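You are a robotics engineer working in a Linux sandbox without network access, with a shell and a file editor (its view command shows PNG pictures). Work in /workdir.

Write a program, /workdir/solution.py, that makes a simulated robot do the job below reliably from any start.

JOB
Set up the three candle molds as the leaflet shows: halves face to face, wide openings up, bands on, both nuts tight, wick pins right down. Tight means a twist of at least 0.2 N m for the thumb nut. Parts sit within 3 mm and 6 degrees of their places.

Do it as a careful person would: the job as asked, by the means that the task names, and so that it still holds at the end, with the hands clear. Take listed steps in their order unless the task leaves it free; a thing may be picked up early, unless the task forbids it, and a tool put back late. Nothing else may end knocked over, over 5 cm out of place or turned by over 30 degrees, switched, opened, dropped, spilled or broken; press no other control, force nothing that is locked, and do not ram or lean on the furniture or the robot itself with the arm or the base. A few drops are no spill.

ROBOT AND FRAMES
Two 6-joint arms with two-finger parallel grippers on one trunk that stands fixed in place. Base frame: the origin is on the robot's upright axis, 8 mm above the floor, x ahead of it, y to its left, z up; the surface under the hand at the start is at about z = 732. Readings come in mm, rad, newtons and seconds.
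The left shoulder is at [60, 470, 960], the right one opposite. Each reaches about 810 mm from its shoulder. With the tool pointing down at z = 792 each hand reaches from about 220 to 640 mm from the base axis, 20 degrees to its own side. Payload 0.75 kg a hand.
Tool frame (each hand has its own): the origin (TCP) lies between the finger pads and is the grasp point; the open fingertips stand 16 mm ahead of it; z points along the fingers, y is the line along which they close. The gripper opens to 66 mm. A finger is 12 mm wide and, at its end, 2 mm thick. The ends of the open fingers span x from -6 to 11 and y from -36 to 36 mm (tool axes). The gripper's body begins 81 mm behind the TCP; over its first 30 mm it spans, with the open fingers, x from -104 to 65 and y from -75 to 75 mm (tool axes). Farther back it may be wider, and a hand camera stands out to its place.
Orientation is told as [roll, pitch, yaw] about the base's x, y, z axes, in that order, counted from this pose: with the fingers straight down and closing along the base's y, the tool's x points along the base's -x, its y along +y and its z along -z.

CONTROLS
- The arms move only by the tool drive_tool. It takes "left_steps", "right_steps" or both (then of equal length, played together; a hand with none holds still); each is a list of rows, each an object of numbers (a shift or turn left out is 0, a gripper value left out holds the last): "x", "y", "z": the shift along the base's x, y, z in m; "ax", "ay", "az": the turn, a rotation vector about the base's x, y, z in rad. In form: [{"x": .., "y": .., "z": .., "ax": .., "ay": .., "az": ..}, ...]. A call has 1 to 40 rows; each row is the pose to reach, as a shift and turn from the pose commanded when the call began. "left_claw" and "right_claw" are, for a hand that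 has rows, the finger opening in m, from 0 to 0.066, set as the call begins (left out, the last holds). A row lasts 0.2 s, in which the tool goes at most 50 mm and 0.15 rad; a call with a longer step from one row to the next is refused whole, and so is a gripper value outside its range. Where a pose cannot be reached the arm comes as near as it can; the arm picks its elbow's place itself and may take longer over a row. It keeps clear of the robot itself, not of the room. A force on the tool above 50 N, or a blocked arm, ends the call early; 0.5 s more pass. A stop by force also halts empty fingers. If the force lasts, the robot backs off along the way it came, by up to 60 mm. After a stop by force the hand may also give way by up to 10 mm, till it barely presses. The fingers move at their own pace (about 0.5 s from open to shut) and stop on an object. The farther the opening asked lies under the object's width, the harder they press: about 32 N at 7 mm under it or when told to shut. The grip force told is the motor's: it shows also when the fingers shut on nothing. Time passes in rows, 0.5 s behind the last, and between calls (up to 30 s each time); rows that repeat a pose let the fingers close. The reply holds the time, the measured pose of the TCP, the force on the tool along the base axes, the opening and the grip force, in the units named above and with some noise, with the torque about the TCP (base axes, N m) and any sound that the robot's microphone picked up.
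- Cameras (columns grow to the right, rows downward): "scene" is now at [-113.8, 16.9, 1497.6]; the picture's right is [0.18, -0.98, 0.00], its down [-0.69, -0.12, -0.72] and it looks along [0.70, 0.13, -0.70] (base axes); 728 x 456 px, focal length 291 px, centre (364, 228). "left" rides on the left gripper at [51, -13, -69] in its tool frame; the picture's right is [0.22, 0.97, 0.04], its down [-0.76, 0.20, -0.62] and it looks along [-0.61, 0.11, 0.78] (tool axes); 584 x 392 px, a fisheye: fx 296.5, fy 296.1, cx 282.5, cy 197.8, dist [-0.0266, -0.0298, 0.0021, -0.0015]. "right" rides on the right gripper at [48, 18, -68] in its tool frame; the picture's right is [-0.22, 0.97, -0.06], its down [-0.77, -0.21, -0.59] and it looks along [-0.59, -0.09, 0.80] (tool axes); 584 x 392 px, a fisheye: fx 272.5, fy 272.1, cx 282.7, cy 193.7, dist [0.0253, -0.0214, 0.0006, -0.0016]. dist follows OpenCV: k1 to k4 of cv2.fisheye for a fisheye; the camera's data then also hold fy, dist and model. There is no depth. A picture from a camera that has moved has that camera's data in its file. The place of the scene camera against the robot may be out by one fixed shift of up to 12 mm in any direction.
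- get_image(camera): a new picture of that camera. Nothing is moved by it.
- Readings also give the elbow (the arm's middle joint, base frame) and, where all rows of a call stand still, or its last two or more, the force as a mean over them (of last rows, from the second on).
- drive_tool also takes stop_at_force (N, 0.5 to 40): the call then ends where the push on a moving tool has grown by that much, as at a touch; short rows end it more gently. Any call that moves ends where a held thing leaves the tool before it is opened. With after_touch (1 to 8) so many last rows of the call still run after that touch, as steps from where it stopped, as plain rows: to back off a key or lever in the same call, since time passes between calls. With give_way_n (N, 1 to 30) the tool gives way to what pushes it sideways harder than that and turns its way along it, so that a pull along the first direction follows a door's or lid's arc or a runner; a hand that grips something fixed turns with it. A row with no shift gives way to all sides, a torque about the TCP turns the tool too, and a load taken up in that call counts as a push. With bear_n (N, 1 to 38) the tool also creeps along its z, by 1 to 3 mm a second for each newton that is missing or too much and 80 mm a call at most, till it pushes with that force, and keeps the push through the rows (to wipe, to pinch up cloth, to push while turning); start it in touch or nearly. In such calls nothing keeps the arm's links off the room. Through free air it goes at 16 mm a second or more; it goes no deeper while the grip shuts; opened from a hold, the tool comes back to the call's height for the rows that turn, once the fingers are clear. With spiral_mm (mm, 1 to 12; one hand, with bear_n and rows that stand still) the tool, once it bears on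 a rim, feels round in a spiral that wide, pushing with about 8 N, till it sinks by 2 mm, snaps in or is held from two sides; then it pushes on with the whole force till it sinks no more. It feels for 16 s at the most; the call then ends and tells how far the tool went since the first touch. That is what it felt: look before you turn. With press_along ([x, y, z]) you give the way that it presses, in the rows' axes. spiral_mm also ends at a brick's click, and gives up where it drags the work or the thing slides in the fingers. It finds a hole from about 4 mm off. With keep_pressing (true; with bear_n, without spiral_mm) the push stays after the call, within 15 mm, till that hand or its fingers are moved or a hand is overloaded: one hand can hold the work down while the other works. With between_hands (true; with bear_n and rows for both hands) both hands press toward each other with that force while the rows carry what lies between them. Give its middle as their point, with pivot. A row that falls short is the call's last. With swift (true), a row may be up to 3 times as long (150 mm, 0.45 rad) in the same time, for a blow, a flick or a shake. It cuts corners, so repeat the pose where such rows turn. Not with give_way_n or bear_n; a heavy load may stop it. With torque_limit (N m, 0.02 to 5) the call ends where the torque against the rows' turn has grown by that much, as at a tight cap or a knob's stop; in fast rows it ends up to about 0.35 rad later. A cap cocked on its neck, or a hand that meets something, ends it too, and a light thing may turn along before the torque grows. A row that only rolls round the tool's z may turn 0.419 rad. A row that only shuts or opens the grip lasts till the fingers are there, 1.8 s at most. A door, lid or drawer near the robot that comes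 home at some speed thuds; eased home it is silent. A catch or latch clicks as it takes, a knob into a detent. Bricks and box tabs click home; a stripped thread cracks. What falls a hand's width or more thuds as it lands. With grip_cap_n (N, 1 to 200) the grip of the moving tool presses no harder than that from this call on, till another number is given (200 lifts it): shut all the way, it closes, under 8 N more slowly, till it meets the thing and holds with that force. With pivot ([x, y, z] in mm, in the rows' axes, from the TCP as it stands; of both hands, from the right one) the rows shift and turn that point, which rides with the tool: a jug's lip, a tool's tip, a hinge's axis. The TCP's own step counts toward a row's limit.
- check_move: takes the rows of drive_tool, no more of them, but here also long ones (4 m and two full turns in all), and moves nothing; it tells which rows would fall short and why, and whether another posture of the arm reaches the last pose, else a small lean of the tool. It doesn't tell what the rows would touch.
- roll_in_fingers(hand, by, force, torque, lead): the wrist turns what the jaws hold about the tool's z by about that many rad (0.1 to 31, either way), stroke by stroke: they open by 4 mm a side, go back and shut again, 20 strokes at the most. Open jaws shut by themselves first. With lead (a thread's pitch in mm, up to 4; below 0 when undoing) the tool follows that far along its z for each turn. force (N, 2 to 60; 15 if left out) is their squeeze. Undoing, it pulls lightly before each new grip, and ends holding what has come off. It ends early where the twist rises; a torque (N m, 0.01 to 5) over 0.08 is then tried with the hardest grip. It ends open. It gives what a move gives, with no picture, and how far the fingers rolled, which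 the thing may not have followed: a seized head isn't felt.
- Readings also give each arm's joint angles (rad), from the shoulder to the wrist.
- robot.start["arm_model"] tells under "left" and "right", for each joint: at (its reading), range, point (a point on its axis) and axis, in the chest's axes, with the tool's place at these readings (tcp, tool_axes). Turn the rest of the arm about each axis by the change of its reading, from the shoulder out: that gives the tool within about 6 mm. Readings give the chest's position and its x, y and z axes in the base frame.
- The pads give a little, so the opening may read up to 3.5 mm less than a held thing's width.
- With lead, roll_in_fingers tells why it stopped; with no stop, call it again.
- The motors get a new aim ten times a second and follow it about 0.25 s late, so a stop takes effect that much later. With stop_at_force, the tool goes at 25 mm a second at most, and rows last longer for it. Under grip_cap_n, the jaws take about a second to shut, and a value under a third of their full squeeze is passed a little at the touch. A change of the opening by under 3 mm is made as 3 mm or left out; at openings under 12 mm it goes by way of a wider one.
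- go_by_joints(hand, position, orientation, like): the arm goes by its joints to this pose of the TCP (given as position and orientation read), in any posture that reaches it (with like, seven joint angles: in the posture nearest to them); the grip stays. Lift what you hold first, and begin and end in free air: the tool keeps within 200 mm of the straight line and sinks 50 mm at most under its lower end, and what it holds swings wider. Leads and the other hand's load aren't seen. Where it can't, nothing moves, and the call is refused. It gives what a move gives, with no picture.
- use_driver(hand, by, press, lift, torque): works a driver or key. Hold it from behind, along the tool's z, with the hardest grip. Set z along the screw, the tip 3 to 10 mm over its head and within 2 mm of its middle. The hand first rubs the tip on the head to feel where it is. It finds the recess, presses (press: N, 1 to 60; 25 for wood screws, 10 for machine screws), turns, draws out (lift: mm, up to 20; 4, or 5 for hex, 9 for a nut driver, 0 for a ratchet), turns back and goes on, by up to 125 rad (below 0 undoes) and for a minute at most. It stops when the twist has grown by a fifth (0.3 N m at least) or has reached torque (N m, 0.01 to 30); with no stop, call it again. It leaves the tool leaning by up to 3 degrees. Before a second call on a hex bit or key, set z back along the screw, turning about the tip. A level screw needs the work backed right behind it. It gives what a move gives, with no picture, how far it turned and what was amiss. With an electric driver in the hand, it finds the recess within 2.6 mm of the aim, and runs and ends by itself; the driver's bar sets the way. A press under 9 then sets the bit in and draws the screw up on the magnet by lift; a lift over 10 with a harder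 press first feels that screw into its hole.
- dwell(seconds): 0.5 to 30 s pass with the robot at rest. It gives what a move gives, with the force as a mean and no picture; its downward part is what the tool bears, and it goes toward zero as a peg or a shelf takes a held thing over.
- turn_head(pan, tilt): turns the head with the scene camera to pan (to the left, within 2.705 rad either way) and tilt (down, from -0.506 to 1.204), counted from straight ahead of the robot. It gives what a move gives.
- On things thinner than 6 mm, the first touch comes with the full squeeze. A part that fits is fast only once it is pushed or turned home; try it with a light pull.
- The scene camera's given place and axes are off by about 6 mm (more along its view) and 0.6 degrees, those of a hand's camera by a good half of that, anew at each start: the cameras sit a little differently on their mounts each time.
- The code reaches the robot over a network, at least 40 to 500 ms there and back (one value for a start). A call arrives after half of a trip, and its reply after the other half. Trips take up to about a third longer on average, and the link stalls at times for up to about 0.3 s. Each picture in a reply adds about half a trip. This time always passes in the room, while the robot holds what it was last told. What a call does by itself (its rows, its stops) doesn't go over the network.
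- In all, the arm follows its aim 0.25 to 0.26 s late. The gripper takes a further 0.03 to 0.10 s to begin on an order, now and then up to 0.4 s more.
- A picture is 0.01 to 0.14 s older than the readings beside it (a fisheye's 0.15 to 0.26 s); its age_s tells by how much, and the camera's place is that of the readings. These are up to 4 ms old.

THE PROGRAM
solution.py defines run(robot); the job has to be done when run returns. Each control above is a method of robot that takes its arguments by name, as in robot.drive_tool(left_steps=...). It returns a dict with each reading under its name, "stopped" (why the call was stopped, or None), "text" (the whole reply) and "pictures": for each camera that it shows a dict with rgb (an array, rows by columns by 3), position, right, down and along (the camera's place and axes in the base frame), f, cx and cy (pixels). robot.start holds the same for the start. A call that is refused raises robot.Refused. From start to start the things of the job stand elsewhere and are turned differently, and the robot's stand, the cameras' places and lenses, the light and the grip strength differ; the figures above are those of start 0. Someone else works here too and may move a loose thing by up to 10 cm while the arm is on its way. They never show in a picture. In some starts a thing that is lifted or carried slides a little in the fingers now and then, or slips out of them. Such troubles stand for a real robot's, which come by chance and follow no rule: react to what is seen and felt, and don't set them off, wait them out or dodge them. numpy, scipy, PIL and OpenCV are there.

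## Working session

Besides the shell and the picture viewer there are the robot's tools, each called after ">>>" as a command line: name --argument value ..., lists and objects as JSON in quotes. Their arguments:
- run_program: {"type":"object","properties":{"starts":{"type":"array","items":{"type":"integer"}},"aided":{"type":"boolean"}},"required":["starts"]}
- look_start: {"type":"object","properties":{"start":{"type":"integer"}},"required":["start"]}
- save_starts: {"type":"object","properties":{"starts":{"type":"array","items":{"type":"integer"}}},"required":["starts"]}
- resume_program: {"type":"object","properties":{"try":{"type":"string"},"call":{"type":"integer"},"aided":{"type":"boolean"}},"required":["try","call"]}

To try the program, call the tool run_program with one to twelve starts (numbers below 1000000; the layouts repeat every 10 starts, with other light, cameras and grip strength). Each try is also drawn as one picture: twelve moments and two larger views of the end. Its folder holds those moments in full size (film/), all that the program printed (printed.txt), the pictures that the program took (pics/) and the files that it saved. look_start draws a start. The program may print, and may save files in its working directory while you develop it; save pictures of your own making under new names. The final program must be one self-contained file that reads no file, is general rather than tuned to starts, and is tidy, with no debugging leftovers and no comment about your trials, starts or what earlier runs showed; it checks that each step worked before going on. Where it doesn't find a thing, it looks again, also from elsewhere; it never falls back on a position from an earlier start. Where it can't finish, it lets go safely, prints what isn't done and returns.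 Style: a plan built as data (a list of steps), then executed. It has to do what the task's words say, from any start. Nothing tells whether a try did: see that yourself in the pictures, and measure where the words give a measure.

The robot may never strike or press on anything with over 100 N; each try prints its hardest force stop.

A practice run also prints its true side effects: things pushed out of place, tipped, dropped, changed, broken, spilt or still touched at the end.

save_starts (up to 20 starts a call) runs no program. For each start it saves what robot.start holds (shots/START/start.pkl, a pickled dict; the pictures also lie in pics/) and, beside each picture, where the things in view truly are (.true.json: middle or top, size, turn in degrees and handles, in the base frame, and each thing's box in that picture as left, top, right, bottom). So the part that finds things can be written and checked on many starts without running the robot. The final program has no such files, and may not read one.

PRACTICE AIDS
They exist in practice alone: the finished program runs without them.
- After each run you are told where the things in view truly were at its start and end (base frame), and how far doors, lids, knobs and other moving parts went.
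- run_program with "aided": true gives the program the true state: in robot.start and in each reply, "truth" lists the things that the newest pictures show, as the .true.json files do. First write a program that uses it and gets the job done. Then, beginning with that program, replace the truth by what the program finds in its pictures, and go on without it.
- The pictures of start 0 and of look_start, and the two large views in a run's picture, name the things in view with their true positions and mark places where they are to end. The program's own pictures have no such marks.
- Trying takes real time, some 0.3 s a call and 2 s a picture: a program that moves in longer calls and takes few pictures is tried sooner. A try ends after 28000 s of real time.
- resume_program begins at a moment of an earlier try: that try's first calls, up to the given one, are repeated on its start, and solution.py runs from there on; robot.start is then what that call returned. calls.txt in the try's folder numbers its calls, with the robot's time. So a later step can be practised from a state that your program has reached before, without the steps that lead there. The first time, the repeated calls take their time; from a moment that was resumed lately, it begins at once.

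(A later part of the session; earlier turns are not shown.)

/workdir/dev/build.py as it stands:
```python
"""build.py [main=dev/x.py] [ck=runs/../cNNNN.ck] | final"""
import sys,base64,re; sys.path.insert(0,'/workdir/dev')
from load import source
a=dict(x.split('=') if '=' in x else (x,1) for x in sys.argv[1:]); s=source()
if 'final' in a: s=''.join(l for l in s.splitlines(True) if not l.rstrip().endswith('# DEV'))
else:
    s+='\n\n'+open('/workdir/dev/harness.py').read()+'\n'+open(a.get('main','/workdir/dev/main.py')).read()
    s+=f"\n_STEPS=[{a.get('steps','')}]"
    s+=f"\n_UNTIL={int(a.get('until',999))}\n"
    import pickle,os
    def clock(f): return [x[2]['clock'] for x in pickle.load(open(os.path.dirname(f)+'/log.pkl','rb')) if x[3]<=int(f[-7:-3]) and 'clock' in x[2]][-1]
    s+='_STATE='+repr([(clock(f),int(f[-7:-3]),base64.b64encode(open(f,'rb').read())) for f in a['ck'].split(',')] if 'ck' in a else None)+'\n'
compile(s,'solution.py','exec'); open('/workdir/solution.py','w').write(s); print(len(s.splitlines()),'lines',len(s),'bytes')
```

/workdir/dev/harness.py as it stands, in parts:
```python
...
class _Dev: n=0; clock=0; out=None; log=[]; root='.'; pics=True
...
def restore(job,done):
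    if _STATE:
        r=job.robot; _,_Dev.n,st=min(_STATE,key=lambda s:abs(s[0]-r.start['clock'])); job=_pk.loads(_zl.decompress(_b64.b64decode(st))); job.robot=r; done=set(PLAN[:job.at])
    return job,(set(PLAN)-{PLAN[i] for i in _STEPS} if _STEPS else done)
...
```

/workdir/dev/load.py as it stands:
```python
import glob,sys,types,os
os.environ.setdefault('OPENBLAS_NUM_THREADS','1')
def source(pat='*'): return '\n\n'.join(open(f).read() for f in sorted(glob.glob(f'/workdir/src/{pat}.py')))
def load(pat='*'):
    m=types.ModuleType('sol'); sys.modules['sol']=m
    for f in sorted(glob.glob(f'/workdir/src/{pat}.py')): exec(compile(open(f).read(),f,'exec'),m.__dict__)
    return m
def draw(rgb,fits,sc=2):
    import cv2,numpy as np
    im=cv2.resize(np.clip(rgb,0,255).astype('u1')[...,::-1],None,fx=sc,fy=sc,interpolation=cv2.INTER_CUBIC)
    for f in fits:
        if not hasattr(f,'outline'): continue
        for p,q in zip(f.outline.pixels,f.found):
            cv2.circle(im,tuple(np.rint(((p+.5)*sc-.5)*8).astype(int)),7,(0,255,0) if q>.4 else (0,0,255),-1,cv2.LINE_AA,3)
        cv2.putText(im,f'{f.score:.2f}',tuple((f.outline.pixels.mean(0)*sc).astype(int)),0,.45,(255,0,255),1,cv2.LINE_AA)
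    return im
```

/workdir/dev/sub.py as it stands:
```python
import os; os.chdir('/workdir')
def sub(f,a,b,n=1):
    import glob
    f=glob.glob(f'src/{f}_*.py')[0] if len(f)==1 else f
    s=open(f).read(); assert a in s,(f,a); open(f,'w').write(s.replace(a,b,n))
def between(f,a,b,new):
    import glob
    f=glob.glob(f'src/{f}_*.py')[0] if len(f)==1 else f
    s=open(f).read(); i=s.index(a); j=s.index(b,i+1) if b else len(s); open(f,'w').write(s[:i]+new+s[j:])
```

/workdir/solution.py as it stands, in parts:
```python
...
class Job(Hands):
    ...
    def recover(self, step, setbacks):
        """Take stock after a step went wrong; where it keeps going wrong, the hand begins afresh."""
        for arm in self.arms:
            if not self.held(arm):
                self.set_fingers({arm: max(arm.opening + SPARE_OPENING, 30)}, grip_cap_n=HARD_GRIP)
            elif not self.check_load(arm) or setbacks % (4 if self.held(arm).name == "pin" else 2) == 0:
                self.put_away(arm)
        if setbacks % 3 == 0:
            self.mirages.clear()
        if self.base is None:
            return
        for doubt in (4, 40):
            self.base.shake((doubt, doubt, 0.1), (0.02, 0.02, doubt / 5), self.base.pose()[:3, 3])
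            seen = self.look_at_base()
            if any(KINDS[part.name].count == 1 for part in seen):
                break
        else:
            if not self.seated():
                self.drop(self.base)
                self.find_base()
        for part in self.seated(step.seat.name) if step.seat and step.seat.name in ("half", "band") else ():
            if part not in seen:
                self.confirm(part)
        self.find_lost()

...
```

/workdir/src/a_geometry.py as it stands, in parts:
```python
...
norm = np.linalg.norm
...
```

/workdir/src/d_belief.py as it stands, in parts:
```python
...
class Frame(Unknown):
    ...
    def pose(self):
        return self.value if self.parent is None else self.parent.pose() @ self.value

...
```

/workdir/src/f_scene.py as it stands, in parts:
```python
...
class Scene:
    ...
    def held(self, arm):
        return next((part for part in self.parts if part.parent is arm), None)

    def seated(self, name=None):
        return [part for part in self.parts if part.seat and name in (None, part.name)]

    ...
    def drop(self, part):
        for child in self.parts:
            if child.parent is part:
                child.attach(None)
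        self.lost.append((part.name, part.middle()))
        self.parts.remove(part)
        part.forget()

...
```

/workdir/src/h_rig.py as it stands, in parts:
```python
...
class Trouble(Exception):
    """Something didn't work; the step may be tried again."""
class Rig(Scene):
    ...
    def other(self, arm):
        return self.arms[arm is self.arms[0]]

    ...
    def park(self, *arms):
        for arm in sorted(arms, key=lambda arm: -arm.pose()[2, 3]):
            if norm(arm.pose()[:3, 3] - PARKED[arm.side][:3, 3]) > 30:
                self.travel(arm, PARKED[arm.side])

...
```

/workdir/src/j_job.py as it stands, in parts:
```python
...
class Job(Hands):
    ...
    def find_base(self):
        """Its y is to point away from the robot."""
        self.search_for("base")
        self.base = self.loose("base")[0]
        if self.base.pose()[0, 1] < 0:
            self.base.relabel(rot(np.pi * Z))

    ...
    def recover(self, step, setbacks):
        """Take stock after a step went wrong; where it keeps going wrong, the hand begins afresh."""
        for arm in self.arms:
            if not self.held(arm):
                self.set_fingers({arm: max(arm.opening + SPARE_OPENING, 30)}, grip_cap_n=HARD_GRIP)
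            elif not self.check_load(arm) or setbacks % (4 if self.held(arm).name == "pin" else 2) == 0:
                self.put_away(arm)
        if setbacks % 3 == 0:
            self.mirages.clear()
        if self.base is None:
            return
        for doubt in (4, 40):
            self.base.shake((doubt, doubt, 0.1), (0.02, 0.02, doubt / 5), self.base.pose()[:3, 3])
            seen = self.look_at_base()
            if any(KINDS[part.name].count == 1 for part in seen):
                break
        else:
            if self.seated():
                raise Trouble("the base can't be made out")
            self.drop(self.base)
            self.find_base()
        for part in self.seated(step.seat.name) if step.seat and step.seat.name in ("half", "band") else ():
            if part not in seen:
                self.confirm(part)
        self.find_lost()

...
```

View /workdir/runs/028_start16/film.png

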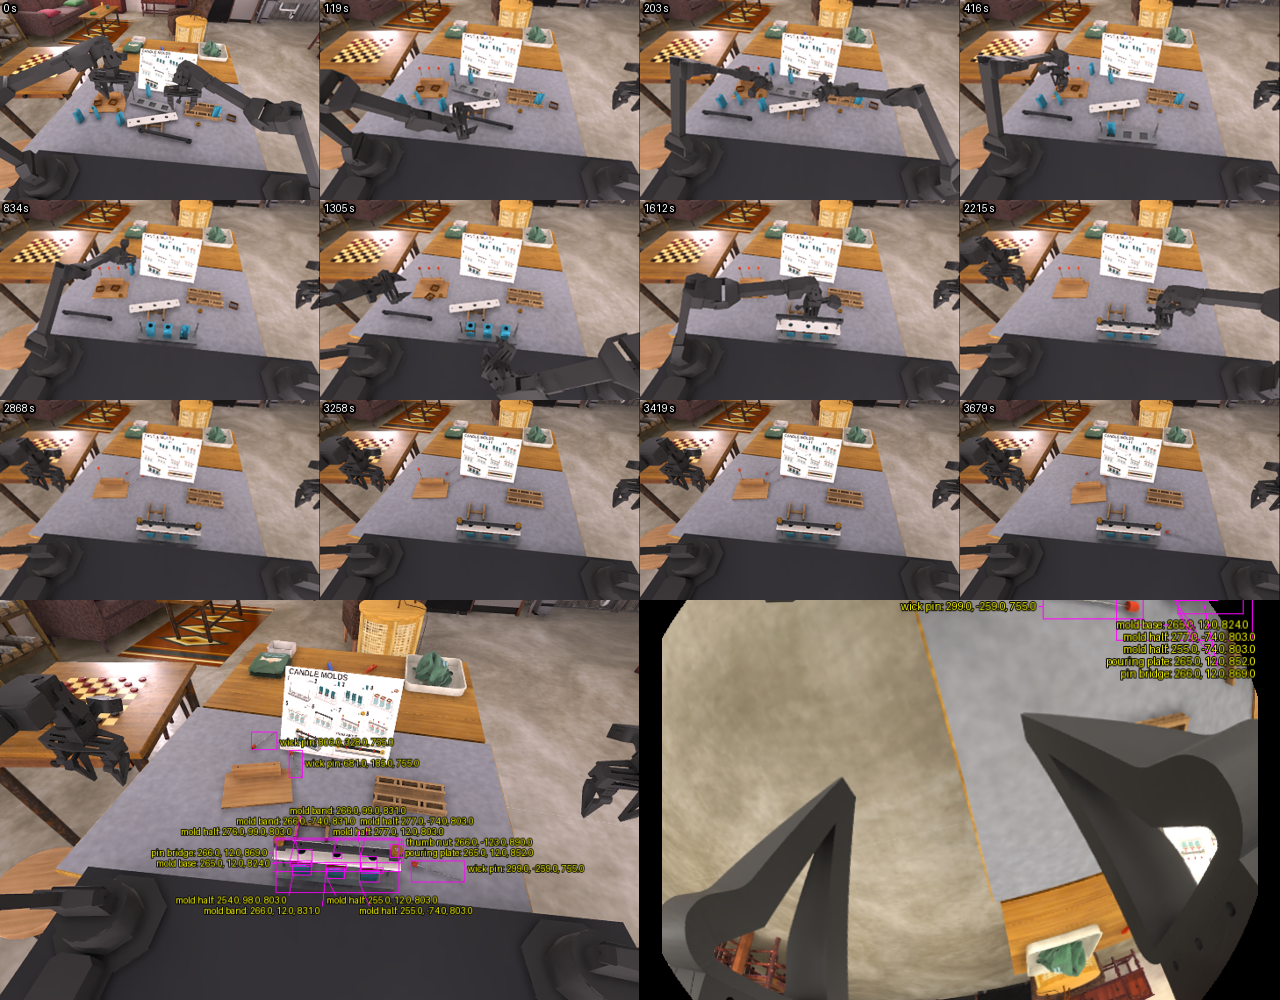

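```bash
cd /workdir && python3 - <<'E'
import sys; sys.path.insert(0,'/workdir/dev')
from sub import sub,between
sub('dev/harness.py',"""abs(s[0]-r.dwell(seconds=0.5)['clock'])); _Dev.n+=len(_STATE);""","""abs(s[0]-r.start['clock']));""")
sub('j','''            if not self.seated():
                self.drop(self.base)
                self.find_base()
''','''            if self.seated():
                raise Trouble("the base can't be made out")
            self.drop(self.base)
            self.find_base()
''')
E
awk '$1>=800 && $1<=841' runs/026_start16/trace.txt | cut -c1-140; grep -v "  sink\|  reach miss\|turned\|  nut\|look" runs/027_start19/trace.txt | awk '$1<385 || $1>835' | cut -c1-130
```

```text
800 2326s ===== 19 tighten the right nut cpu 218
803 2337s   look right base:0.79/13 band:0.07/0 band:0.17/2 *nut:0.80/2
803 2337s   nut 0.37 base [261.7 10.3] -90.45
807 2345s   turned 0.008 lag 0.027 twist 0.21 open 26.6
808 2346s   turned 0.086 lag 0.032 twist 0.23 open 26.6
809 2348s   turned 0.068 lag 0.034 twist 0.33 open 26.6
810 2349s   turned 0.023 lag 0.041 twist 0.35 open 26.6
811 2350s   turned 0.028 lag 0.043 twist 0.37 open 26.6
812 2351s   turned 0.028 lag 0.045 twist 0.39 open 26.6
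814 2353s   look right base:0.75/12 *nut:0.85/2
814 2353s   nut 0.26 base [262.3 10.3] -90.46
815 2356s ===== 20 check that the left nut is still tight cpu 219
818 2367s   look left *nut:0.84/2
818 2367s   nut 0.51 base [262.1 10.5] -90.64
822 2375s   turned 0.007 lag 0.035 twist 0.32 open 26.4
823 2376s   turned 0.016 lag 0.049 twist 0.41 open 26.4
824 2377s   turned 0.030 lag 0.049 twist 0.40 open 26.4
826 2379s   look left *nut:0.86/3
826 2379s   nut 0.26 base [262.6 10.8] -90.59
827 2382s ===== 21 push the left wick pin right down cpu 219
830 2397s   look left *pin:0.87/1
830 2397s   turns pin 0.89 by 0 lead 1.00 up 1.00
830 2397s pick pin [649.0 360.1 823.8] left rating 0.61 lean 30.00 width 15.08 camera below
832 2407s   look left *pin:0.93/3
835 2413s   width 13.40 of 15.08
836 2416s ===== holding cpu 224
837 2416s   look left *pin:0.84/2
838 2418s DROP pin [625.1 322.7 942.9]
839 2420s TEXT heard: thud, thud
840 2423s SETBACK the pin has slipped out
339 900s ===== 7 stand the right front half against it cpu 1
341 905s   turns half 0.95 by 0 lead 0.09 up 1.00
343 915s   direct 0 stopover 0.03 take 0.06
343 915s pick half [781.8 248.9 781.5] left rating 0.06 lean 57.20 width 19.79 camera below
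349 932s   width 17.70 of 19.79
352 933s put down half [401.2 527.1 740.5]
358 946s   rests at -1.56 up 1.00
362 957s   turns half 1.00 by 0 lead 0.26 up 1.00
362 957s pick half [399.2 537.4 782.8] left rating 0.59 lean 32.00 width 41.56 camera below
367 972s   width 40.60 of 41.56
368 974s ===== holding cpu 14
371 981s   doubt 0.68 [-0.9 -0.3] at [0.7 -13.1 23.8 0.7 -13.1 23.9]
373 987s   doubt 0.41 [0.4 0.9] at [0.6 -13.1 23.4 0.6 -13.4 23.6]
375 994s   settled [0.3 0.6 15.8 0.3 0.5 15.8] attempt 1
378 999s   home [0.9 0.4 0.5 0.9 0.3 0.4]
381 1002s   sits half [-0.5 -0.9 -0.1 -0.5 -0.7 -0.2] [0.6 0.1 0.3]
381 1002s ===== 8 slide the left band on cpu 16
383 1011s   turns band 0.89 by 0 lead 0.17 up 0.98
383 1011s pick band [534.3 -415.3 754.4] right rating 0.60 lean 23.29 width 45.32 camera below
853 2116s   settled [-0.2 -0.0 125.8] attempt 2
865 2134s   home [-0.1 -0.1 -0.0]
868 2137s   sits pin [0.2 -0.8 -0.5] [1.6 -0.3 -3.7]
868 2137s ===== 23 push the right wick pin right down cpu 85
870 2147s   turns pin 0.91 by 0 lead 1.03 up 1.00
870 2147s pick pin [607.9 -346.6 815.4] right rating 0.59 lean 15.00 width 14.85 camera below
876 2164s   width 13.30 of 14.85
877 2166s ===== holding cpu 90
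880 2173s   doubt 14.11 [-0.1 1.0] at [-10.7 1.4 137.8]
883 2184s   doubt 0.96 [-0.8 0.6] at [1.6 2.6 136.9]
885 2193s   doubt 0.50 [-0.5 0.9] at [0.7 1.2 137.0]
888 2203s   settled [0.5 -0.3 125.6] attempt 1
893 2209s   settled [0.2 -0.3 124.5] attempt 2
896 2212s   doubt 14.03 [-0.1 1.0] at [-2.0 -2.4 126.0]
899 2224s   doubt 0.90 [-0.5 0.9] at [5.8 -1.4 126.7]
901 2229s   doubt 0.54 [-0.9 -0.3] at [4.1 -2.3 126.7]
901 2229s   route merit -2.09 left [188.3 -83.2 925.8] [290.0 500.0 1040.0] [264.4 -72.7 1017.2] 0 0 180 -52.30 10 0.21 3 32 2
902 2231s TEXT left hand out of reach, approached as far as the arm can: row 6 (row 6: the arm would meet the other arm; short by 
902 2231s SETBACK a move ended early: out of reach
907 2236s ===== 23 push the right wick pin right down cpu 96
907 2236s ===== holding cpu 96
910 2239s   doubt 14.12 [0.3 1.0] at [-2.4 0.4 135.8]
912 2242s   doubt 0.99 [-0.9 0.4] at [4.6 -1.8 135.9]
915 2259s   doubt 0.63 [-0.6 0.8] at [4.3 -2.6 136.1]
918 2266s   settled [0.0 0.1 124.0] attempt 1
931 2286s   home [0.7 0.2 -0.3]
934 2290s   sits pin [1.1 -0.7 -0.4] [0.7 0.6 0.6]
```

```bash
cd /workdir && grep -v "  reach miss\|turned\|  nut" runs/027_start19/trace.txt | awk '$1>770 && $1<856' | cut -c1-130 | awk '/sink/{printf "%s ", $6; next}{print}'
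```

```text
771 1924s   look left *nut:0.81/2
772 1927s ===== 21 push the left wick pin right down cpu 67
774 1937s   look right *pin:0.82/2
774 1937s   turns pin 0.86 by 0 lead 0.96 up 1.00
774 1937s pick pin [593.0 -227.3 815.4] right rating 0.46 lean 30.00 width 14.85 camera above
776 1945s   look right *pin:0.95/3
780 1951s   width 13.30 of 14.85
781 1953s ===== holding cpu 74
782 1953s   look right *pin:0.96/1
786 1966s   look right *pin:0.95/1
786 1966s   doubt 14.37 [0.1 1.0] at [0.5 3.2 132.5]
789 1978s   look left base:0.96/0 *pin:0.94/0
789 1978s   doubt 4.13 [-1.0 -0.0] at [0.1 3.5 132.5]
791 1985s   look left base:0.97/1 *pin:0.97/0
791 1985s   doubt 0.56 [-0.9 0.3] at [0.1 2.8 132.8]
793 1993s   settle miss 3.42 attempt 0 [-0.1 2.7 -5.0 1.4 6.1 -1.6]
796 1996s   settled [-0.8 0.3 125.3] attempt 1
112.6] 100.8] 90.0] 79.1] 68.2] 58.1] 46.7] 36.3] 25.8] 14.8] 3.8] 0.4] 809 2016s   home [-0.9 -0.1 0.4]
812 2019s   look right *pin:0.93/1
812 2019s   sits pin [-0.1 0.3 1.0] [-0.7 1.1 0.5]
812 2019s ===== 22 push the middle wick pin right down cpu 76
814 2026s   look right *pin:0.88/1
814 2026s   turns pin 0.89 by 0 lead 1.01 up 1.00
814 2026s pick pin [597.7 -285.0 815.0] right rating 0.56 lean 15.00 width 14.85 camera below
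816 2036s   look right *pin:0.89/4
820 2042s   width 13.30 of 14.85
821 2044s ===== holding cpu 82
822 2044s   look right *pin:0.83/0
824 2049s   look right *pin:0.92/2
824 2049s   doubt 14.10 [-1.0 0.0] at [-1.2 11.8 134.4]
826 2056s   look left base:0.99/0 *pin:0.85/2
826 2056s   doubt 0.71 [0.4 0.9] at [-1.2 -0.6 134.0]
829 2070s   look left base:0.95/0 *pin:0.93/2
829 2070s   doubt 0.52 [-0.6 0.8] at [-1.8 -0.2 134.5]
829 2070s   route merit -0.30 left [188.4 49.4 915.9] [290.0 500.0 1040.0] [262.5 13.8 1025.3] 0 110 125 -7.50 13 0.69 8 24 2
834 2082s   settled [-0.1 -1.4 125.9] attempt 1
116.2] 106.3] 95.6] 85.2] 79.0] 71.5] 63.3] 56.6] 48.1] 41.5] 34.4] 27.1] 19.9] 12.3] 4.6] 4.2] 853 2116s   settled [-0.2 -0.0 125.8] attempt 2
112.1] 99.8] 
```

```bash
cd /workdir && python3 - <<'E'
import sys; sys.path.insert(0,'/workdir/dev')
from sub import sub,between
sub('h','''            if not self.held(other) and norm(other.pose()[:2, 3] - points.mean(0)[:2]) < 330:
                self.park(other)
''','''            if self.held(other):
                self.park(arm)
            elif norm(other.pose()[:2, 3] - points.mean(0)[:2]) < 330:
                self.park(other)
''')
E
python3 dev/t_ck.py 026_start25:1105 | tail -1; python3 dev/build.py; df -h /workdir | tail -1
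```

```text
OK 21
2658 lines 131900 bytes
/dev/vda        252G  4.9G   77G   6% /
```

>>> run_program --starts '[30,32,37,38,34,35,36,33]' --aided true

```text
start 30: the program ran to its end; ended at 2727 s after 965 calls; force stops 0; side effects: none; picture: runs/029_start30/film.png
truly, at the start (base frame, mm): mold base middle [582.0, 75.0, 803.0], turned -92.0 degrees; mold half middle [728.0, 307.0, 775.0], turned -81.0 degrees; mold half middle [488.0, 536.0, 775.0], turned 11.0 degrees; mold half middle [490.0, 269.0, 775.0], turned -49.0 degrees; mold half middle [728.0, 394.0, 775.0], turned -105.0 degrees; mold half middle [416.0, 403.0, 775.0], turned -94.0 degrees; mold half middle [429.0, 338.0, 775.0], turned -24.0 degrees; mold band middle [528.0, -135.0, 747.0], turned 62.0 degrees; wick pin middle [608.0, -167.0, 806.0], turned -91.0 degrees; mold band middle [529.0, -225.0, 747.0], turned -69.0 degrees; wick pin middle [630.0, -218.0, 806.0], turned -80.0 degrees; mold band middle [500.0, -392.0, 739.0], turned 105.0 degrees; wick pin middle [640.0, -274.0, 806.0], turned -100.0 degrees; pouring plate middle [440.0, 36.0, 757.0], turned 85.0 degrees; pin bridge middle [372.0, 61.0, 752.0], turned 84.0 degrees; thumb nut middle [424.0, -155.0, 739.0], turned 19.0 degrees
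truly, at the end (base frame, mm): mold base middle [260.0, 17.0, 803.0], turned -88.0 degrees; mold half middle [253.0, -65.0, 783.0], turned 92.0 degrees; mold half middle [274.0, -64.0, 783.0], turned -88.0 degrees; mold half middle [249.0, 17.0, 783.0], turned 92.0 degrees; mold half middle [247.0, 98.0, 783.0], turned 92.0 degrees; mold band middle [264.0, -64.0, 810.0], turned -88.0 degrees; wick pin middle [262.0, -66.0, 808.0], turned -26.0 degrees; mold band middle [258.0, 99.0, 810.0], turned 92.0 degrees; wick pin middle [257.0, 98.0, 808.0], turned -45.0 degrees; mold band middle [260.0, 18.0, 810.0], turned 93.0 degrees; wick pin middle [260.0, 17.0, 808.0], turned 44.0 degrees; pouring plate middle [260.0, 16.0, 830.0], turned 92.0 degrees; pin bridge middle [260.0, 16.0, 846.0], turned -88.0 degrees; thumb nut middle [256.0, 146.0, 865.0], turned -125.0 degrees; thumb nut middle [265.0, -113.0, 866.0], turned 31.0 degrees; mold holder middle [590.0, 381.0, 743.0], turned -71.0 degrees
The molds are set up.

start 32: the program ran to its end; ended at 2464 s after 999 calls; force stops 0; side effects: none; picture: runs/029_start32/film.png
truly, at the start (base frame, mm): mold base middle [549.0, -9.0, 814.0], turned -86.0 degrees; mold half middle [262.0, 206.0, 784.0], turned 0.0 degrees; mold half middle [416.0, 225.0, 784.0], turned 128.0 degrees; mold half middle [429.0, 415.0, 784.0], turned -92.0 degrees; mold half middle [719.0, 194.0, 784.0], turned 141.0 degrees; mold half middle [709.0, 273.0, 784.0], turned -76.0 degrees; mold half middle [281.0, 93.0, 784.0], turned -101.0 degrees; mold band middle [523.0, -273.0, 754.0], turned 32.0 degrees; wick pin middle [595.0, -290.0, 817.0], turned -88.0 degrees; mold band middle [526.0, -359.0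, 754.0], turned 78.0 degrees; wick pin middle [597.0, -352.0, 817.0], turned -88.0 degrees; mold band middle [496.0, -447.0, 754.0], turned 122.0 degrees; wick pin middle [598.0, -413.0, 817.0], turned -88.0 degrees; pouring plate middle [456.0, 26.0, 764.0], turned 105.0 degrees; pin bridge middle [364.0, -127.0, 757.0], turned -100.0 degrees; thumb nut middle [477.0, -305.0, 754.0], turned 95.0 degrees
truly, at the end (base frame, mm): mold base middle [258.0, 13.0, 814.0], turned -91.0 degrees; mold half middle [267.0, -75.0, 793.0], turned -92.0 degrees; mold half middle [269.0, 13.0, 793.0], turned -91.0 degrees; mold half middle [249.0, 100.0, 793.0], turned 89.0 degrees; mold half middle [245.0, -74.0, 793.0], turned 88.0 degrees; mold half middle [247.0, 14.0, 793.0], turned 88.0 degrees; mold half middle [271.0, 99.0, 793.0], turned -91.0 degrees; mold band middle [258.0, 14.0, 821.0], turned 88.0 degrees; wick pin middle [256.0, -74.0, 819.0], turned 67.0 degrees; mold band middle [256.0, -74.0, 821.0], turned -92.0 degrees; wick pin middle [257.0, 12.0, 819.0], turned -18.0 degrees; mold band middle [261.0, 100.0, 821.0], turned 89.0 degrees; wick pin middle [260.0, 100.0, 819.0], turned 96.0 degrees; pouring plate middle [258.0, 13.0, 843.0], turned -91.0 degrees; pin bridge middle [258.0, 13.0, 860.0], turned 89.0 degrees; thumb nut middle [261.0, 151.0, 880.0], turned 39.0 degrees
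The molds are set up.

start 37: the program ran to its end; ended at 2061 s after 845 calls; force stops 0; side effects: none; picture: runs/029_start37/film.png
truly, at the start (base frame, mm): mold base middle [592.0, 153.0, 827.0], turned -101.0 degrees; mold half middle [703.0, 459.0, 796.0], turned 76.0 degrees; mold half middle [341.0, 423.0, 796.0], turned -3.0 degrees; mold half middle [295.0, 128.0, 796.0], turned -135.0 degrees; mold half middle [634.0, 543.0, 804.0], turned -94.0 degrees; mold half middle [780.0, 437.0, 796.0], turned 80.0 degrees; mold half middle [432.0, 398.0, 796.0], turned 142.0 degrees; mold band middle [532.0, -97.0, 763.0], turned 43.0 degrees; wick pin middle [612.0, -89.0, 830.0], turned -75.0 degrees; mold band middle [558.0, -170.0, 763.0], turned 94.0 degrees; wick pin middle [628.0, -151.0, 830.0], turned -75.0 degrees; mold band middle [525.0, -319.0, 760.0], turned 20.0 degrees; wick pin middle [645.0, -213.0, 830.0], turned -75.0 degrees; pouring plate middle [472.0, 160.0, 773.0], turned 92.0 degrees; pin bridge middle [400.0, 128.0, 768.0], turned 100.0 degrees; thumb nut middle [484.0, -149.0, 763.0], turned 142.0 degrees
truly, at the end (base frame, mm): mold base middle [259.0, 18.0, 827.0], turned -90.0 degrees; mold half middle [248.0, 109.0, 804.0], turned 90.0 degrees; mold half middle [247.0, 17.0, 804.0], turned 90.0 degrees; mold half middle [271.0, 17.0, 804.0], turned -90.0 degrees; mold half middle [271.0, -73.0, 804.0], turned -90.0 degrees; mold half middle [248.0, -73.0, 804.0], turned 90.0 degrees; mold half middle [272.0, 109.0, 804.0], turned -90.0 degrees; mold band middle [260.0, -73.0, 834.0], turned -90.0 degrees; wick pin middle [257.0, 17.0, 832.0], turned -91.0 degrees; mold band middle [258.0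, 18.0, 834.0], turned -90.0 degrees; wick pin middle [259.0, -73.0, 832.0], turned 96.0 degrees; mold band middle [260.0, 110.0, 834.0], turned 90.0 degrees; wick pin middle [258.0, 110.0, 832.0], turned 18.0 degrees; pouring plate middle [259.0, 17.0, 857.0], turned -90.0 degrees; pin bridge middle [258.0, 17.0, 875.0], turned -90.0 degrees; thumb nut middle [259.0, -127.0, 896.0], turned 127.0 degrees
The molds are set up.

start 38: the program ran to its end; ended at 2503 s after 945 calls; force stops 0; side effects: none; picture: runs/029_start38/film.png
truly, at the start (base frame, mm): mold base middle [635.0, 86.0, 822.0], turned 90.0 degrees; mold half middle [613.0, 574.0, 792.0], turned 164.0 degrees; mold half middle [768.0, 416.0, 792.0], turned -89.0 degrees; mold half middle [414.0, 198.0, 792.0], turned -94.0 degrees; mold half middle [681.0, 377.0, 792.0], turned -103.0 degrees; mold half middle [411.0, 309.0, 792.0], turned -110.0 degrees; mold half middle [401.0, 373.0, 792.0], turned 167.0 degrees; mold band middle [575.0, -164.0, 761.0], turned 147.0 degrees; wick pin middle [672.0, -176.0, 825.0], turned -91.0 degrees; mold band middle [610.0, -258.0, 761.0], turned 95.0 degrees; wick pin middle [672.0, -238.0, 825.0], turned -91.0 degrees; mold band middle [561.0, -346.0, 761.0], turned 94.0 degrees; wick pin middle [671.0, -300.0, 825.0], turned -91.0 degrees; pouring plate middle [485.0, 82.0, 771.0], turned -83.0 degrees; pin bridge middle [364.0, -50.0, 759.0], turned -86.0 degrees; thumb nut middle [550.0, -216.0, 761.0], turned -112.0 degrees
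truly, at the end (base frame, mm): mold base middle [265.0, 12.0, 822.0], turned 90.0 degrees; mold half middle [276.0, -75.0, 800.0], turned -90.0 degrees; mold half middle [253.0, -75.0, 800.0], turned 90.0 degrees; mold half middle [276.0, 13.0, 800.0], turned -90.0 degrees; mold half middle [253.0, 13.0, 800.0], turned 90.0 degrees; mold half middle [252.0, 100.0, 800.0], turned 90.0 degrees; mold half middle [275.0, 100.0, 800.0], turned -90.0 degrees; mold band middle [265.0, 13.0, 829.0], turned -90.0 degrees; wick pin middle [264.0, -75.0, 827.0], turned -94.0 degrees; mold band middle [265.0, -74.0, 829.0], turned 90.0 degrees; wick pin middle [264.0, 100.0, 827.0], turned -41.0 degrees; mold band middle [264.0, 100.0, 829.0], turned 90.0 degrees; wick pin middle [265.0, 11.0, 827.0], turned -41.0 degrees; pouring plate middle [264.0, 12.0, 851.0], turned 90.0 degrees; pin bridge middle [264.0, 12.0, 868.0], turned -90.0 degrees; thumb nut middle [265.0, -127.0, 889.0], turned 175.0 degrees
The molds are set up.

start 34: the program ran to its end; ended at 2437 s after 1006 calls; force stops 0; side effects: none; picture: runs/029_start34/film.png
truly, at the start (base frame, mm): mold base middle [533.0, 200.0, 810.0], turned -84.0 degrees; mold half middle [330.0, 487.0, 781.0], turned -77.0 degrees; mold half middle [635.0, 492.0, 781.0], turned -51.0 degrees; mold half middle [432.0, 429.0, 789.0], turned -100.0 degrees; mold half middle [308.0, 334.0, 781.0], turned -77.0 degrees; mold half middle [663.0, 615.0, 781.0], turned -116.0 degrees; mold half middle [591.0, 268.0, 781.0], turned 100.0 degrees; mold band middle [556.0, -18.0, 751.0], turned -133.0 degrees; wick pin middle [607.0, -23.0, 813.0], turned -86.0 degrees; mold band middle [532.0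, -82.0, 751.0], turned 164.0 degrees; wick pin middle [611.0, -83.0, 813.0], turned -86.0 degrees; mold band middle [612.0, -276.0, 743.0], turned 31.0 degrees; wick pin middle [615.0, -143.0, 813.0], turned -86.0 degrees; pouring plate middle [417.0, 182.0, 761.0], turned -105.0 degrees; pin bridge middle [296.0, 60.0, 749.0], turned -71.0 degrees; thumb nut middle [409.0, -32.0, 743.0], turned -7.0 degrees
truly, at the end (base frame, mm): mold base middle [259.0, 17.0, 810.0], turned -89.0 degrees; mold half middle [249.0, 16.0, 789.0], turned 91.0 degrees; mold half middle [250.0, -68.0, 789.0], turned 91.0 degrees; mold half middle [246.0, 102.0, 789.0], turned 92.0 degrees; mold half middle [273.0, -67.0, 789.0], turned -89.0 degrees; mold half middle [271.0, 17.0, 789.0], turned -88.0 degrees; mold half middle [268.0, 102.0, 789.0], turned -88.0 degrees; mold band middle [261.0, -67.0, 817.0], turned -89.0 degrees; wick pin middle [262.0, -67.0, 815.0], turned -34.0 degrees; mold band middle [260.0, 16.0, 817.0], turned 91.0 degrees; wick pin middle [256.0, 100.0, 814.0], turned -19.0 degrees; mold band middle [257.0, 103.0, 816.0], turned 91.0 degrees; wick pin middle [259.0, 17.0, 814.0], turned -79.0 degrees; pouring plate middle [259.0, 17.0, 837.0], turned 92.0 degrees; pin bridge middle [259.0, 17.0, 854.0], turned 92.0 degrees; thumb nut middle [263.0, -118.0, 874.0], turned -31.0 degrees
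The molds are set up.

start 35: the program ran to its end; ended at 2521 s after 974 calls; force stops 0; side effects: none; picture: runs/029_start35/film.png
truly, at the start (base frame, mm): mold base middle [546.0, 67.0, 805.0], turned -93.0 degrees; mold half middle [325.0, 392.0, 778.0], turned -158.0 degrees; mold half middle [449.0, 591.0, 778.0], turned -2.0 degrees; mold half middle [359.0, 243.0, 778.0], turned -175.0 degrees; mold half middle [566.0, 446.0, 785.0], turned -61.0 degrees; mold half middle [639.0, 79.0, 778.0], turned -146.0 degrees; mold half middle [433.0, 278.0, 778.0], turned 176.0 degrees; mold band middle [538.0, -162.0, 749.0], turned 104.0 degrees; wick pin middle [590.0, -187.0, 807.0], turned -94.0 degrees; mold band middle [534.0, -257.0, 749.0], turned 76.0 degrees; wick pin middle [585.0, -243.0, 807.0], turned -94.0 degrees; mold band middle [577.0, -358.0, 747.0], turned 112.0 degrees; wick pin middle [581.0, -299.0, 807.0], turned -94.0 degrees; pouring plate middle [462.0, 56.0, 761.0], turned -91.0 degrees; pin bridge middle [317.0, 20.0, 748.0], turned -85.0 degrees; thumb nut middle [427.0, -181.0, 742.0], turned -109.0 degrees
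truly, at the end (base frame, mm): mold base middle [268.0, 17.0, 805.0], turned -91.0 degrees; mold half middle [258.0, 17.0, 785.0], turned 89.0 degrees; mold half middle [278.0, -63.0, 785.0], turned -91.0 degrees; mold half middle [259.0, 97.0, 785.0], turned 89.0 degrees; mold half middle [279.0, 17.0, 785.0], turned -91.0 degrees; mold half middle [257.0, -62.0, 785.0], turned 89.0 degrees; mold band middle [269.0, 18.0, 811.0], turned 89.0 degrees; wick pin middle [269.0, 18.0, 809.0], turned -62.0 degrees; mold band middle [267.0, -63.0, 811.0], turned 90.0 degrees; wick pin middle [270.0, 97.0, 809.0], turned 73.0 degrees; mold band middle [269.0, 96.0, 811.0], turned 89.0 degrees; wick pin middle [267.0, -62.0, 809.0], turned 80.0 degrees; pouring plate middle [269.0, 17.0, 831.0], turned -91.0 degrees; pin bridge middle [269.0, 17.0, 847.0], turned -91.0 degrees; thumb nut middle [267.0, -109.0, 865.0], turned 100.0 degrees; thumb nut middle [270.0, 144.0, 865.0], turned 107.0 degrees
The molds are set up.

start 36: the program ran to its end; ended at 2014 s after 832 calls; force stops 0; side effects: none; picture: runs/029_start36/film.png
truly, at the start (base frame, mm): mold base middle [579.0, 121.0, 824.0], turned -104.0 degrees; mold half middle [455.0, 452.0, 795.0], turned -137.0 degrees; mold half middle [421.0, 292.0, 795.0], turned -24.0 degrees; mold half middle [519.0, -277.0, 803.0], turned -95.0 degrees; mold half middle [418.0, 542.0, 795.0], turned 173.0 degrees; mold half middle [683.0, 166.0, 795.0], turned 31.0 degrees; mold half middle [762.0, 318.0, 795.0], turned -12.0 degrees; mold band middle [564.0, 494.0, 765.0], turned -76.0 degrees; wick pin middle [628.0, 486.0, 827.0], turned -83.0 degrees; mold band middle [583.0, 393.0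, 765.0], turned -100.0 degrees; wick pin middle [635.0, 426.0, 827.0], turned -83.0 degrees; mold band middle [521.0, -382.0, 757.0], turned -110.0 degrees; wick pin middle [642.0, 366.0, 827.0], turned -83.0 degrees; pouring plate middle [451.0, 104.0, 775.0], turned 106.0 degrees; pin bridge middle [349.0, 27.0, 767.0], turned -98.0 degrees; thumb nut middle [453.0, -172.0, 757.0], turned -177.0 degrees
truly, at the end (base frame, mm): mold base middle [267.0, 15.0, 824.0], turned -90.0 degrees; mold half middle [279.0, 16.0, 803.0], turned -90.0 degrees; mold half middle [278.0, 101.0, 803.0], turned -89.0 degrees; mold half middle [280.0, -70.0, 803.0], turned -90.0 degrees; mold half middle [255.0, 101.0, 803.0], turned 91.0 degrees; mold half middle [256.0, 15.0, 803.0], turned 91.0 degrees; mold half middle [257.0, -70.0, 803.0], turned 90.0 degrees; mold band middle [268.0, 16.0, 831.0], turned 91.0 degrees; wick pin middle [267.0, 100.0, 829.0], turned 165.0 degrees; mold band middle [269.0, -70.0, 831.0], turned 90.0 degrees; wick pin middle [268.0, -70.0, 829.0], turned -1.0 degrees; mold band middle [267.0, 102.0, 831.0], turned -89.0 degrees; wick pin middle [267.0, 15.0, 829.0], turned 1.0 degrees; pouring plate middle [267.0, 15.0, 852.0], turned -89.0 degrees; pin bridge middle [268.0, 15.0, 870.0], turned 91.0 degrees; thumb nut middle [269.0, -121.0, 890.0], turned -149.0 degrees
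The molds are set up.

start 33: the program ran to its end; ended at 2012 s after 795 calls; force stops 0; side effects: none; picture: runs/029_start33/film.png
truly, at the start (base frame, mm): mold base middle [568.0, 20.0, 815.0], turned -86.0 degrees; mold half middle [741.0, 288.0, 786.0], turned 16.0 degrees; mold half middle [677.0, 63.0, 786.0], turned 120.0 degrees; mold half middle [460.0, 380.0, 786.0], turned 176.0 degrees; mold half middle [712.0, 343.0, 786.0], turned -170.0 degrees; mold half middle [575.0, 493.0, 786.0], turned 16.0 degrees; mold half middle [430.0, 272.0, 786.0], turned -22.0 degrees; mold band middle [517.0, -232.0, 755.0], turned 42.0 degrees; wick pin middle [590.0, -243.0, 818.0], turned -83.0 degrees; mold band middle [515.0, -309.0, 755.0], turned -159.0 degrees; wick pin middle [598.0, -304.0, 818.0], turned -83.0 degrees; mold band middle [487.0, -425.0, 753.0], turned -168.0 degrees; wick pin middle [606.0, -364.0, 818.0], turned -83.0 degrees; pouring plate middle [490.0, -15.0, 765.0], turned -82.0 degrees; pin bridge middle [327.0, 113.0, 753.0], turned 80.0 degrees; thumb nut middle [481.0, -257.0, 755.0], turned 123.0 degrees
truly, at the end (base frame, mm): mold base middle [276.0, 9.0, 815.0], turned -91.0 degrees; mold half middle [265.0, 10.0, 794.0], turned 89.0 degrees; mold half middle [264.0, -77.0, 794.0], turned 89.0 degrees; mold half middle [287.0, 10.0, 794.0], turned -91.0 degrees; mold half middle [265.0, 96.0, 794.0], turned 89.0 degrees; mold half middle [286.0, -77.0, 794.0], turned -91.0 degrees; mold band middle [277.0, 10.0, 822.0], turned -91.0 degrees; wick pin middle [278.0, 96.0, 820.0], turned 43.0 degrees; mold band middle [275.0, -76.0, 822.0], turned -91.0 degrees; wick pin middle [275.0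, 10.0, 820.0], turned -11.0 degrees; mold band middle [276.0, 97.0, 822.0], turned 89.0 degrees; wick pin middle [275.0, -78.0, 820.0], turned 106.0 degrees; pouring plate middle [276.0, 9.0, 843.0], turned -91.0 degrees; pin bridge middle [276.0, 9.0, 861.0], turned -91.0 degrees; thumb nut middle [274.0, -128.0, 881.0], turned -8.0 degrees; thumb nut middle [277.0, 146.0, 881.0], turned -34.0 degrees
The molds are set up.
```

```bash
cd /workdir && cp -r src old/src_029 && for d in runs/029_*; do echo "## $d"; grep -h "SETBACK\|TEXT\|route merit\|  lost\|hand over\|returned" $d/trace.txt | cut -c1-150; grep -c "attempt [3-9]" $d/trace.txt; awk '/===== (18|19|20) /{s=$4} /===== 21/{s=""} /turned/ && s{t[s]=t[s]" "$8} END{for(k in t){n=split(t[k],a," "); printf "%s: %s %s %s; ",k,a[n-2],a[n-1],a[n]} print ""}' $d/trace.txt; done
```

```text
## runs/029_start30
855 2327s SETBACK something is in the fingers' way
875 2423s SETBACK something is in the fingers' way
896 2517s SETBACK something is in the fingers' way
965 2727s ===== returned cpu 264
7
18: 0.33 0.29 0.32; 19: 0.36 0.36 0.40; 20: 0.41 0.42 0.41; 
## runs/029_start32
378 926s SETBACK the band isn't where it was
398 992s   route merit 0.61 left [78.7 64.9 922.8] [290.0 500.0 1040.0] [258.4 17.1 874.1] 110 110 125 15.23 13 0.33 8 20 8
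450 1141s   route merit 0.45 right [289.4 -499.7 1042.8] [112.3 -58.0 1033.9] [260.9 9.2 915.4] 110 0 125 11.36 16 0.69 2 25 8
452 1149s   route merit 0.37 right [110.5 -56.6 1031.9] [290.0 -500.0 1040.0] [260.6 9.1 915.1] 0 110 125 9.21 17 0.69 8 25 2
769 1931s TEXT left hand out of reach, approached as far as the arm can: row 1 (row 1: the arm can't take that pose from this posture; short by 0.0 mm
769 1931s SETBACK a move ended early: out of reach
937 2313s   route merit 0.58 left [290.2 500.5 1041.0] [132.8 77.9 935.7] [252.5 15.2 1027.8] 110 0 125 14.47 20 0.69 2 35 8
940 2324s   route merit 0.54 left [131.9 77.4 933.5] [290.0 500.0 1040.0] [252.4 15.4 1028.0] 0 110 125 13.57 23 0.69 8 35 2
999 2464s ===== returned cpu 199
12
18: 0.35 0.35 0.39; 19: 0.34 0.36 0.36; 20: 0.53 0.35 0.48; 
## runs/029_start33
301 802s   lost band [515.4 -307.3 751.6]
795 2012s ===== returned cpu 169
1
18: 0.38 0.36 0.37; 19: 0.30 0.34 0.41; 20: 0.32 0.38 0.37; 
## runs/029_start34
395 918s   route merit 0.41 left [291.3 499.3 1043.4] [76.7 -89.7 919.7] [265.0 -77.8 866.9] 110 110 125 10.16 29 0.33 8 28 8
396 927s TEXT left hand out of reach, approached as far as the arm can: row 35 (row 35: the arm would meet the robot's body; short by 22.0 mm and 0.05
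396 927s SETBACK a move ended early: out of reach
398 929s   route merit 0.42 left [3.5 -68.9 980.6] [290.0 500.0 1040.0] [265.0 -77.8 866.8] 110 110 125 20.61 15 -0.15 8 29 8
399 930s TEXT left hand out of reach, approached as far as the arm can: row 1 (row 1: the arm would meet the robot's body; short by 16.0 mm and 0.0 ra
399 930s SETBACK a move ended early: out of reach
524 1228s SETBACK something is in the fingers' way
542 1290s SETBACK something is in the fingers' way
650 1619s SETBACK the nut isn't where it was
660 1659s   lost nut [409.8 -32.8 741.5]
901 2203s   route merit 0.55 left [290.9 502.1 1039.8] [190.0 121.3 916.4] [257.2 94.3 1012.1] 110 0 230 13.87 19 0.68 2 33 9
904 2214s   route merit 0.60 left [187.7 122.7 915.8] [290.0 500.0 1040.0] [257.3 94.2 1012.1] 0 110 230 14.94 23 0.68 9 33 2
1006 2437s ===== returned cpu 214
9
18: 0.38 0.34 0.40; 19: 0.36 0.35 0.36; 20: 0.35 0.41 0.42; 
## runs/029_start35
42 134s TEXT heard: thud | stopped in row 10 (right hand): the held thing left the tool; the commanded pose is now the measured one
42 134s SETBACK the bridge has slipped out
487 1241s TEXT stopped in row 5 (right hand): the held thing left the tool; the commanded pose is now the measured one
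487 1241s SETBACK the bridge has slipped out
492 1261s   route merit 0.52 right [407.9 -416.7 787.1] [172.1 -44.1 928.0] [286.6 499.2 1037.4] 0 110 125 13.01 27 0.10 8 24 2
501 1312s   hand over 0.51 [364.2 -48.3 1026.6] up [-0.9 0.3 -0.4]
527 1378s   route merit 0.48 right [285.9 -496.8 1040.8] [95.4 53.6 945.6] [267.6 18.5 909.3] 110 0 230 12.11 31 0.08 2 44 10
530 1392s   route merit 0.50 right [95.6 52.7 941.5] [290.0 -500.0 1040.0] [267.5 18.4 909.5] 0 110 230 12.62 24 0.07 11 44 2
599 1564s   route merit 0.44 right [290.1 -500.9 1041.1] [153.1 95.0 945.3] [267.2 139.7 909.1] 110 0 125 11.10 23 0.69 2 26 8
601 1573s   route merit 0.45 right [153.7 92.8 943.6] [290.0 -500.0 1040.0] [266.9 139.4 909.1] 0 110 125 11.33 11 0.69 8 26 2
851 2218s   route merit 0.63 left [288.6 500.4 1041.2] [209.7 137.4 916.5] [264.4 87.4 997.5] 110 110 125 7.01 57 0.07 8 47 8
854 2234s   route merit 0.54 left [208.7 136.5 912.8] [290.0 500.0 1040.0] [264.1 87.6 997.7] 110 110 125 7.70 4 0.09 8 47 8
974 2521s ===== returned cpu 239
10
18: 0.33 0.38 0.37; 19: 0.36 0.35 0.41; 20:  0.01 0.50; 
## runs/029_start36
235 589s   route merit 0.20 left [734.2 312.8 859.3] [471.1 589.4 858.7] [288.6 -500.3 1042.4] 0 110 230 5.63 0 -0.25 13 32 12
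373 898s   route merit 0.50 right [287.3 -499.4 1038.8] [135.7 -24.3 954.7] [260.7 10.8 923.3] 110 0 230 12.58 19 0.69 2 27 10
375 907s   route merit 0.43 right [135.8 -22.6 954.9] [290.0 -500.0 1040.0] [260.3 10.7 923.0] 0 110 230 10.81 18 0.69 10 27 2
402 962s   route merit 0.56 right [287.6 -498.8 1040.9] [136.4 -23.4 949.3] [260.5 12.1 934.4] 110 0 230 13.99 18 0.68 2 27 11
404 972s   route merit 0.54 right [136.9 -23.4 946.2] [290.0 -500.0 1040.0] [260.5 12.1 934.0] 0 110 230 13.45 20 0.69 11 27 2
420 1008s   route merit 0.64 right [288.1 -501.3 1042.1] [115.8 0.8 963.0] [260.8 12.5 925.0] 110 0 125 15.94 39 0.27 2 46 8
423 1023s   route merit 0.61 right [114.2 1.4 962.5] [290.0 -500.0 1040.0] [260.7 12.4 925.3] 0 110 125 15.20 14 0.28 8 45 2
425 1036s   route merit 0.50 right [290.1 -500.7 1040.0] [135.0 -22.7 942.6] [260.8 12.4 925.4] 110 0 230 12.45 19 0.69 2 27 11
427 1045s   route merit 0.45 right [138.2 -21.9 942.1] [290.0 -500.0 1040.0] [260.7 12.4 925.4] 0 110 230 11.16 19 0.69 11 27 2
832 2014s ===== returned cpu 170
5
18: 0.35 0.35 0.37; 19: 0.30 0.29 0.22; 20:  0.08 0.58; 
## runs/029_start37
467 1155s   route merit 0.55 right [288.7 -501.1 1041.8] [190.2 102.4 942.2] [261.8 160.3 942.0] 110 0 230 13.82 26 0.55 2 29 12
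470 1166s   route merit 0.60 right [189.5 100.9 941.3] [290.0 -500.0 1040.0] [261.8 160.3 942.2] 0 110 230 14.99 15 0.56 12 29 2
536 1363s SETBACK the nut isn't where it was
780 1905s   route merit 0.45 left [289.1 499.0 1040.2] [150.1 77.1 942.6] [257.4 19.0 1046.7] 110 0 230 11.18 25 0.66 2 35 11
783 1917s   route merit 0.43 left [150.0 76.8 942.1] [290.0 500.0 1040.0] [257.2 19.3 1046.8] 0 110 230 10.69 21 0.67 11 35 2
845 2061s ===== returned cpu 174
0
18: 0.32 0.36 0.43; 19: 0.35 0.36 0.37; 20:  0.13 0.73; 
## runs/029_start38
507 1353s   route merit 0.44 right [290.0 -499.6 1043.2] [142.3 107.6 965.8] [264.5 153.3 929.1] 110 110 125 10.90 30 0.32 8 28 8
510 1365s   route merit 0.36 right [145.4 105.5 964.6] [290.0 -500.0 1040.0] [264.6 153.2 929.3] 0 110 125 9.03 12 0.65 8 27 2
753 2023s SETBACK the pin isn't where it was
945 2503s ===== returned cpu 197
8
18: 0.33 0.33 0.39; 19: 0.31 0.34 0.44; 20: 0.07 0.43 0.52; 
```

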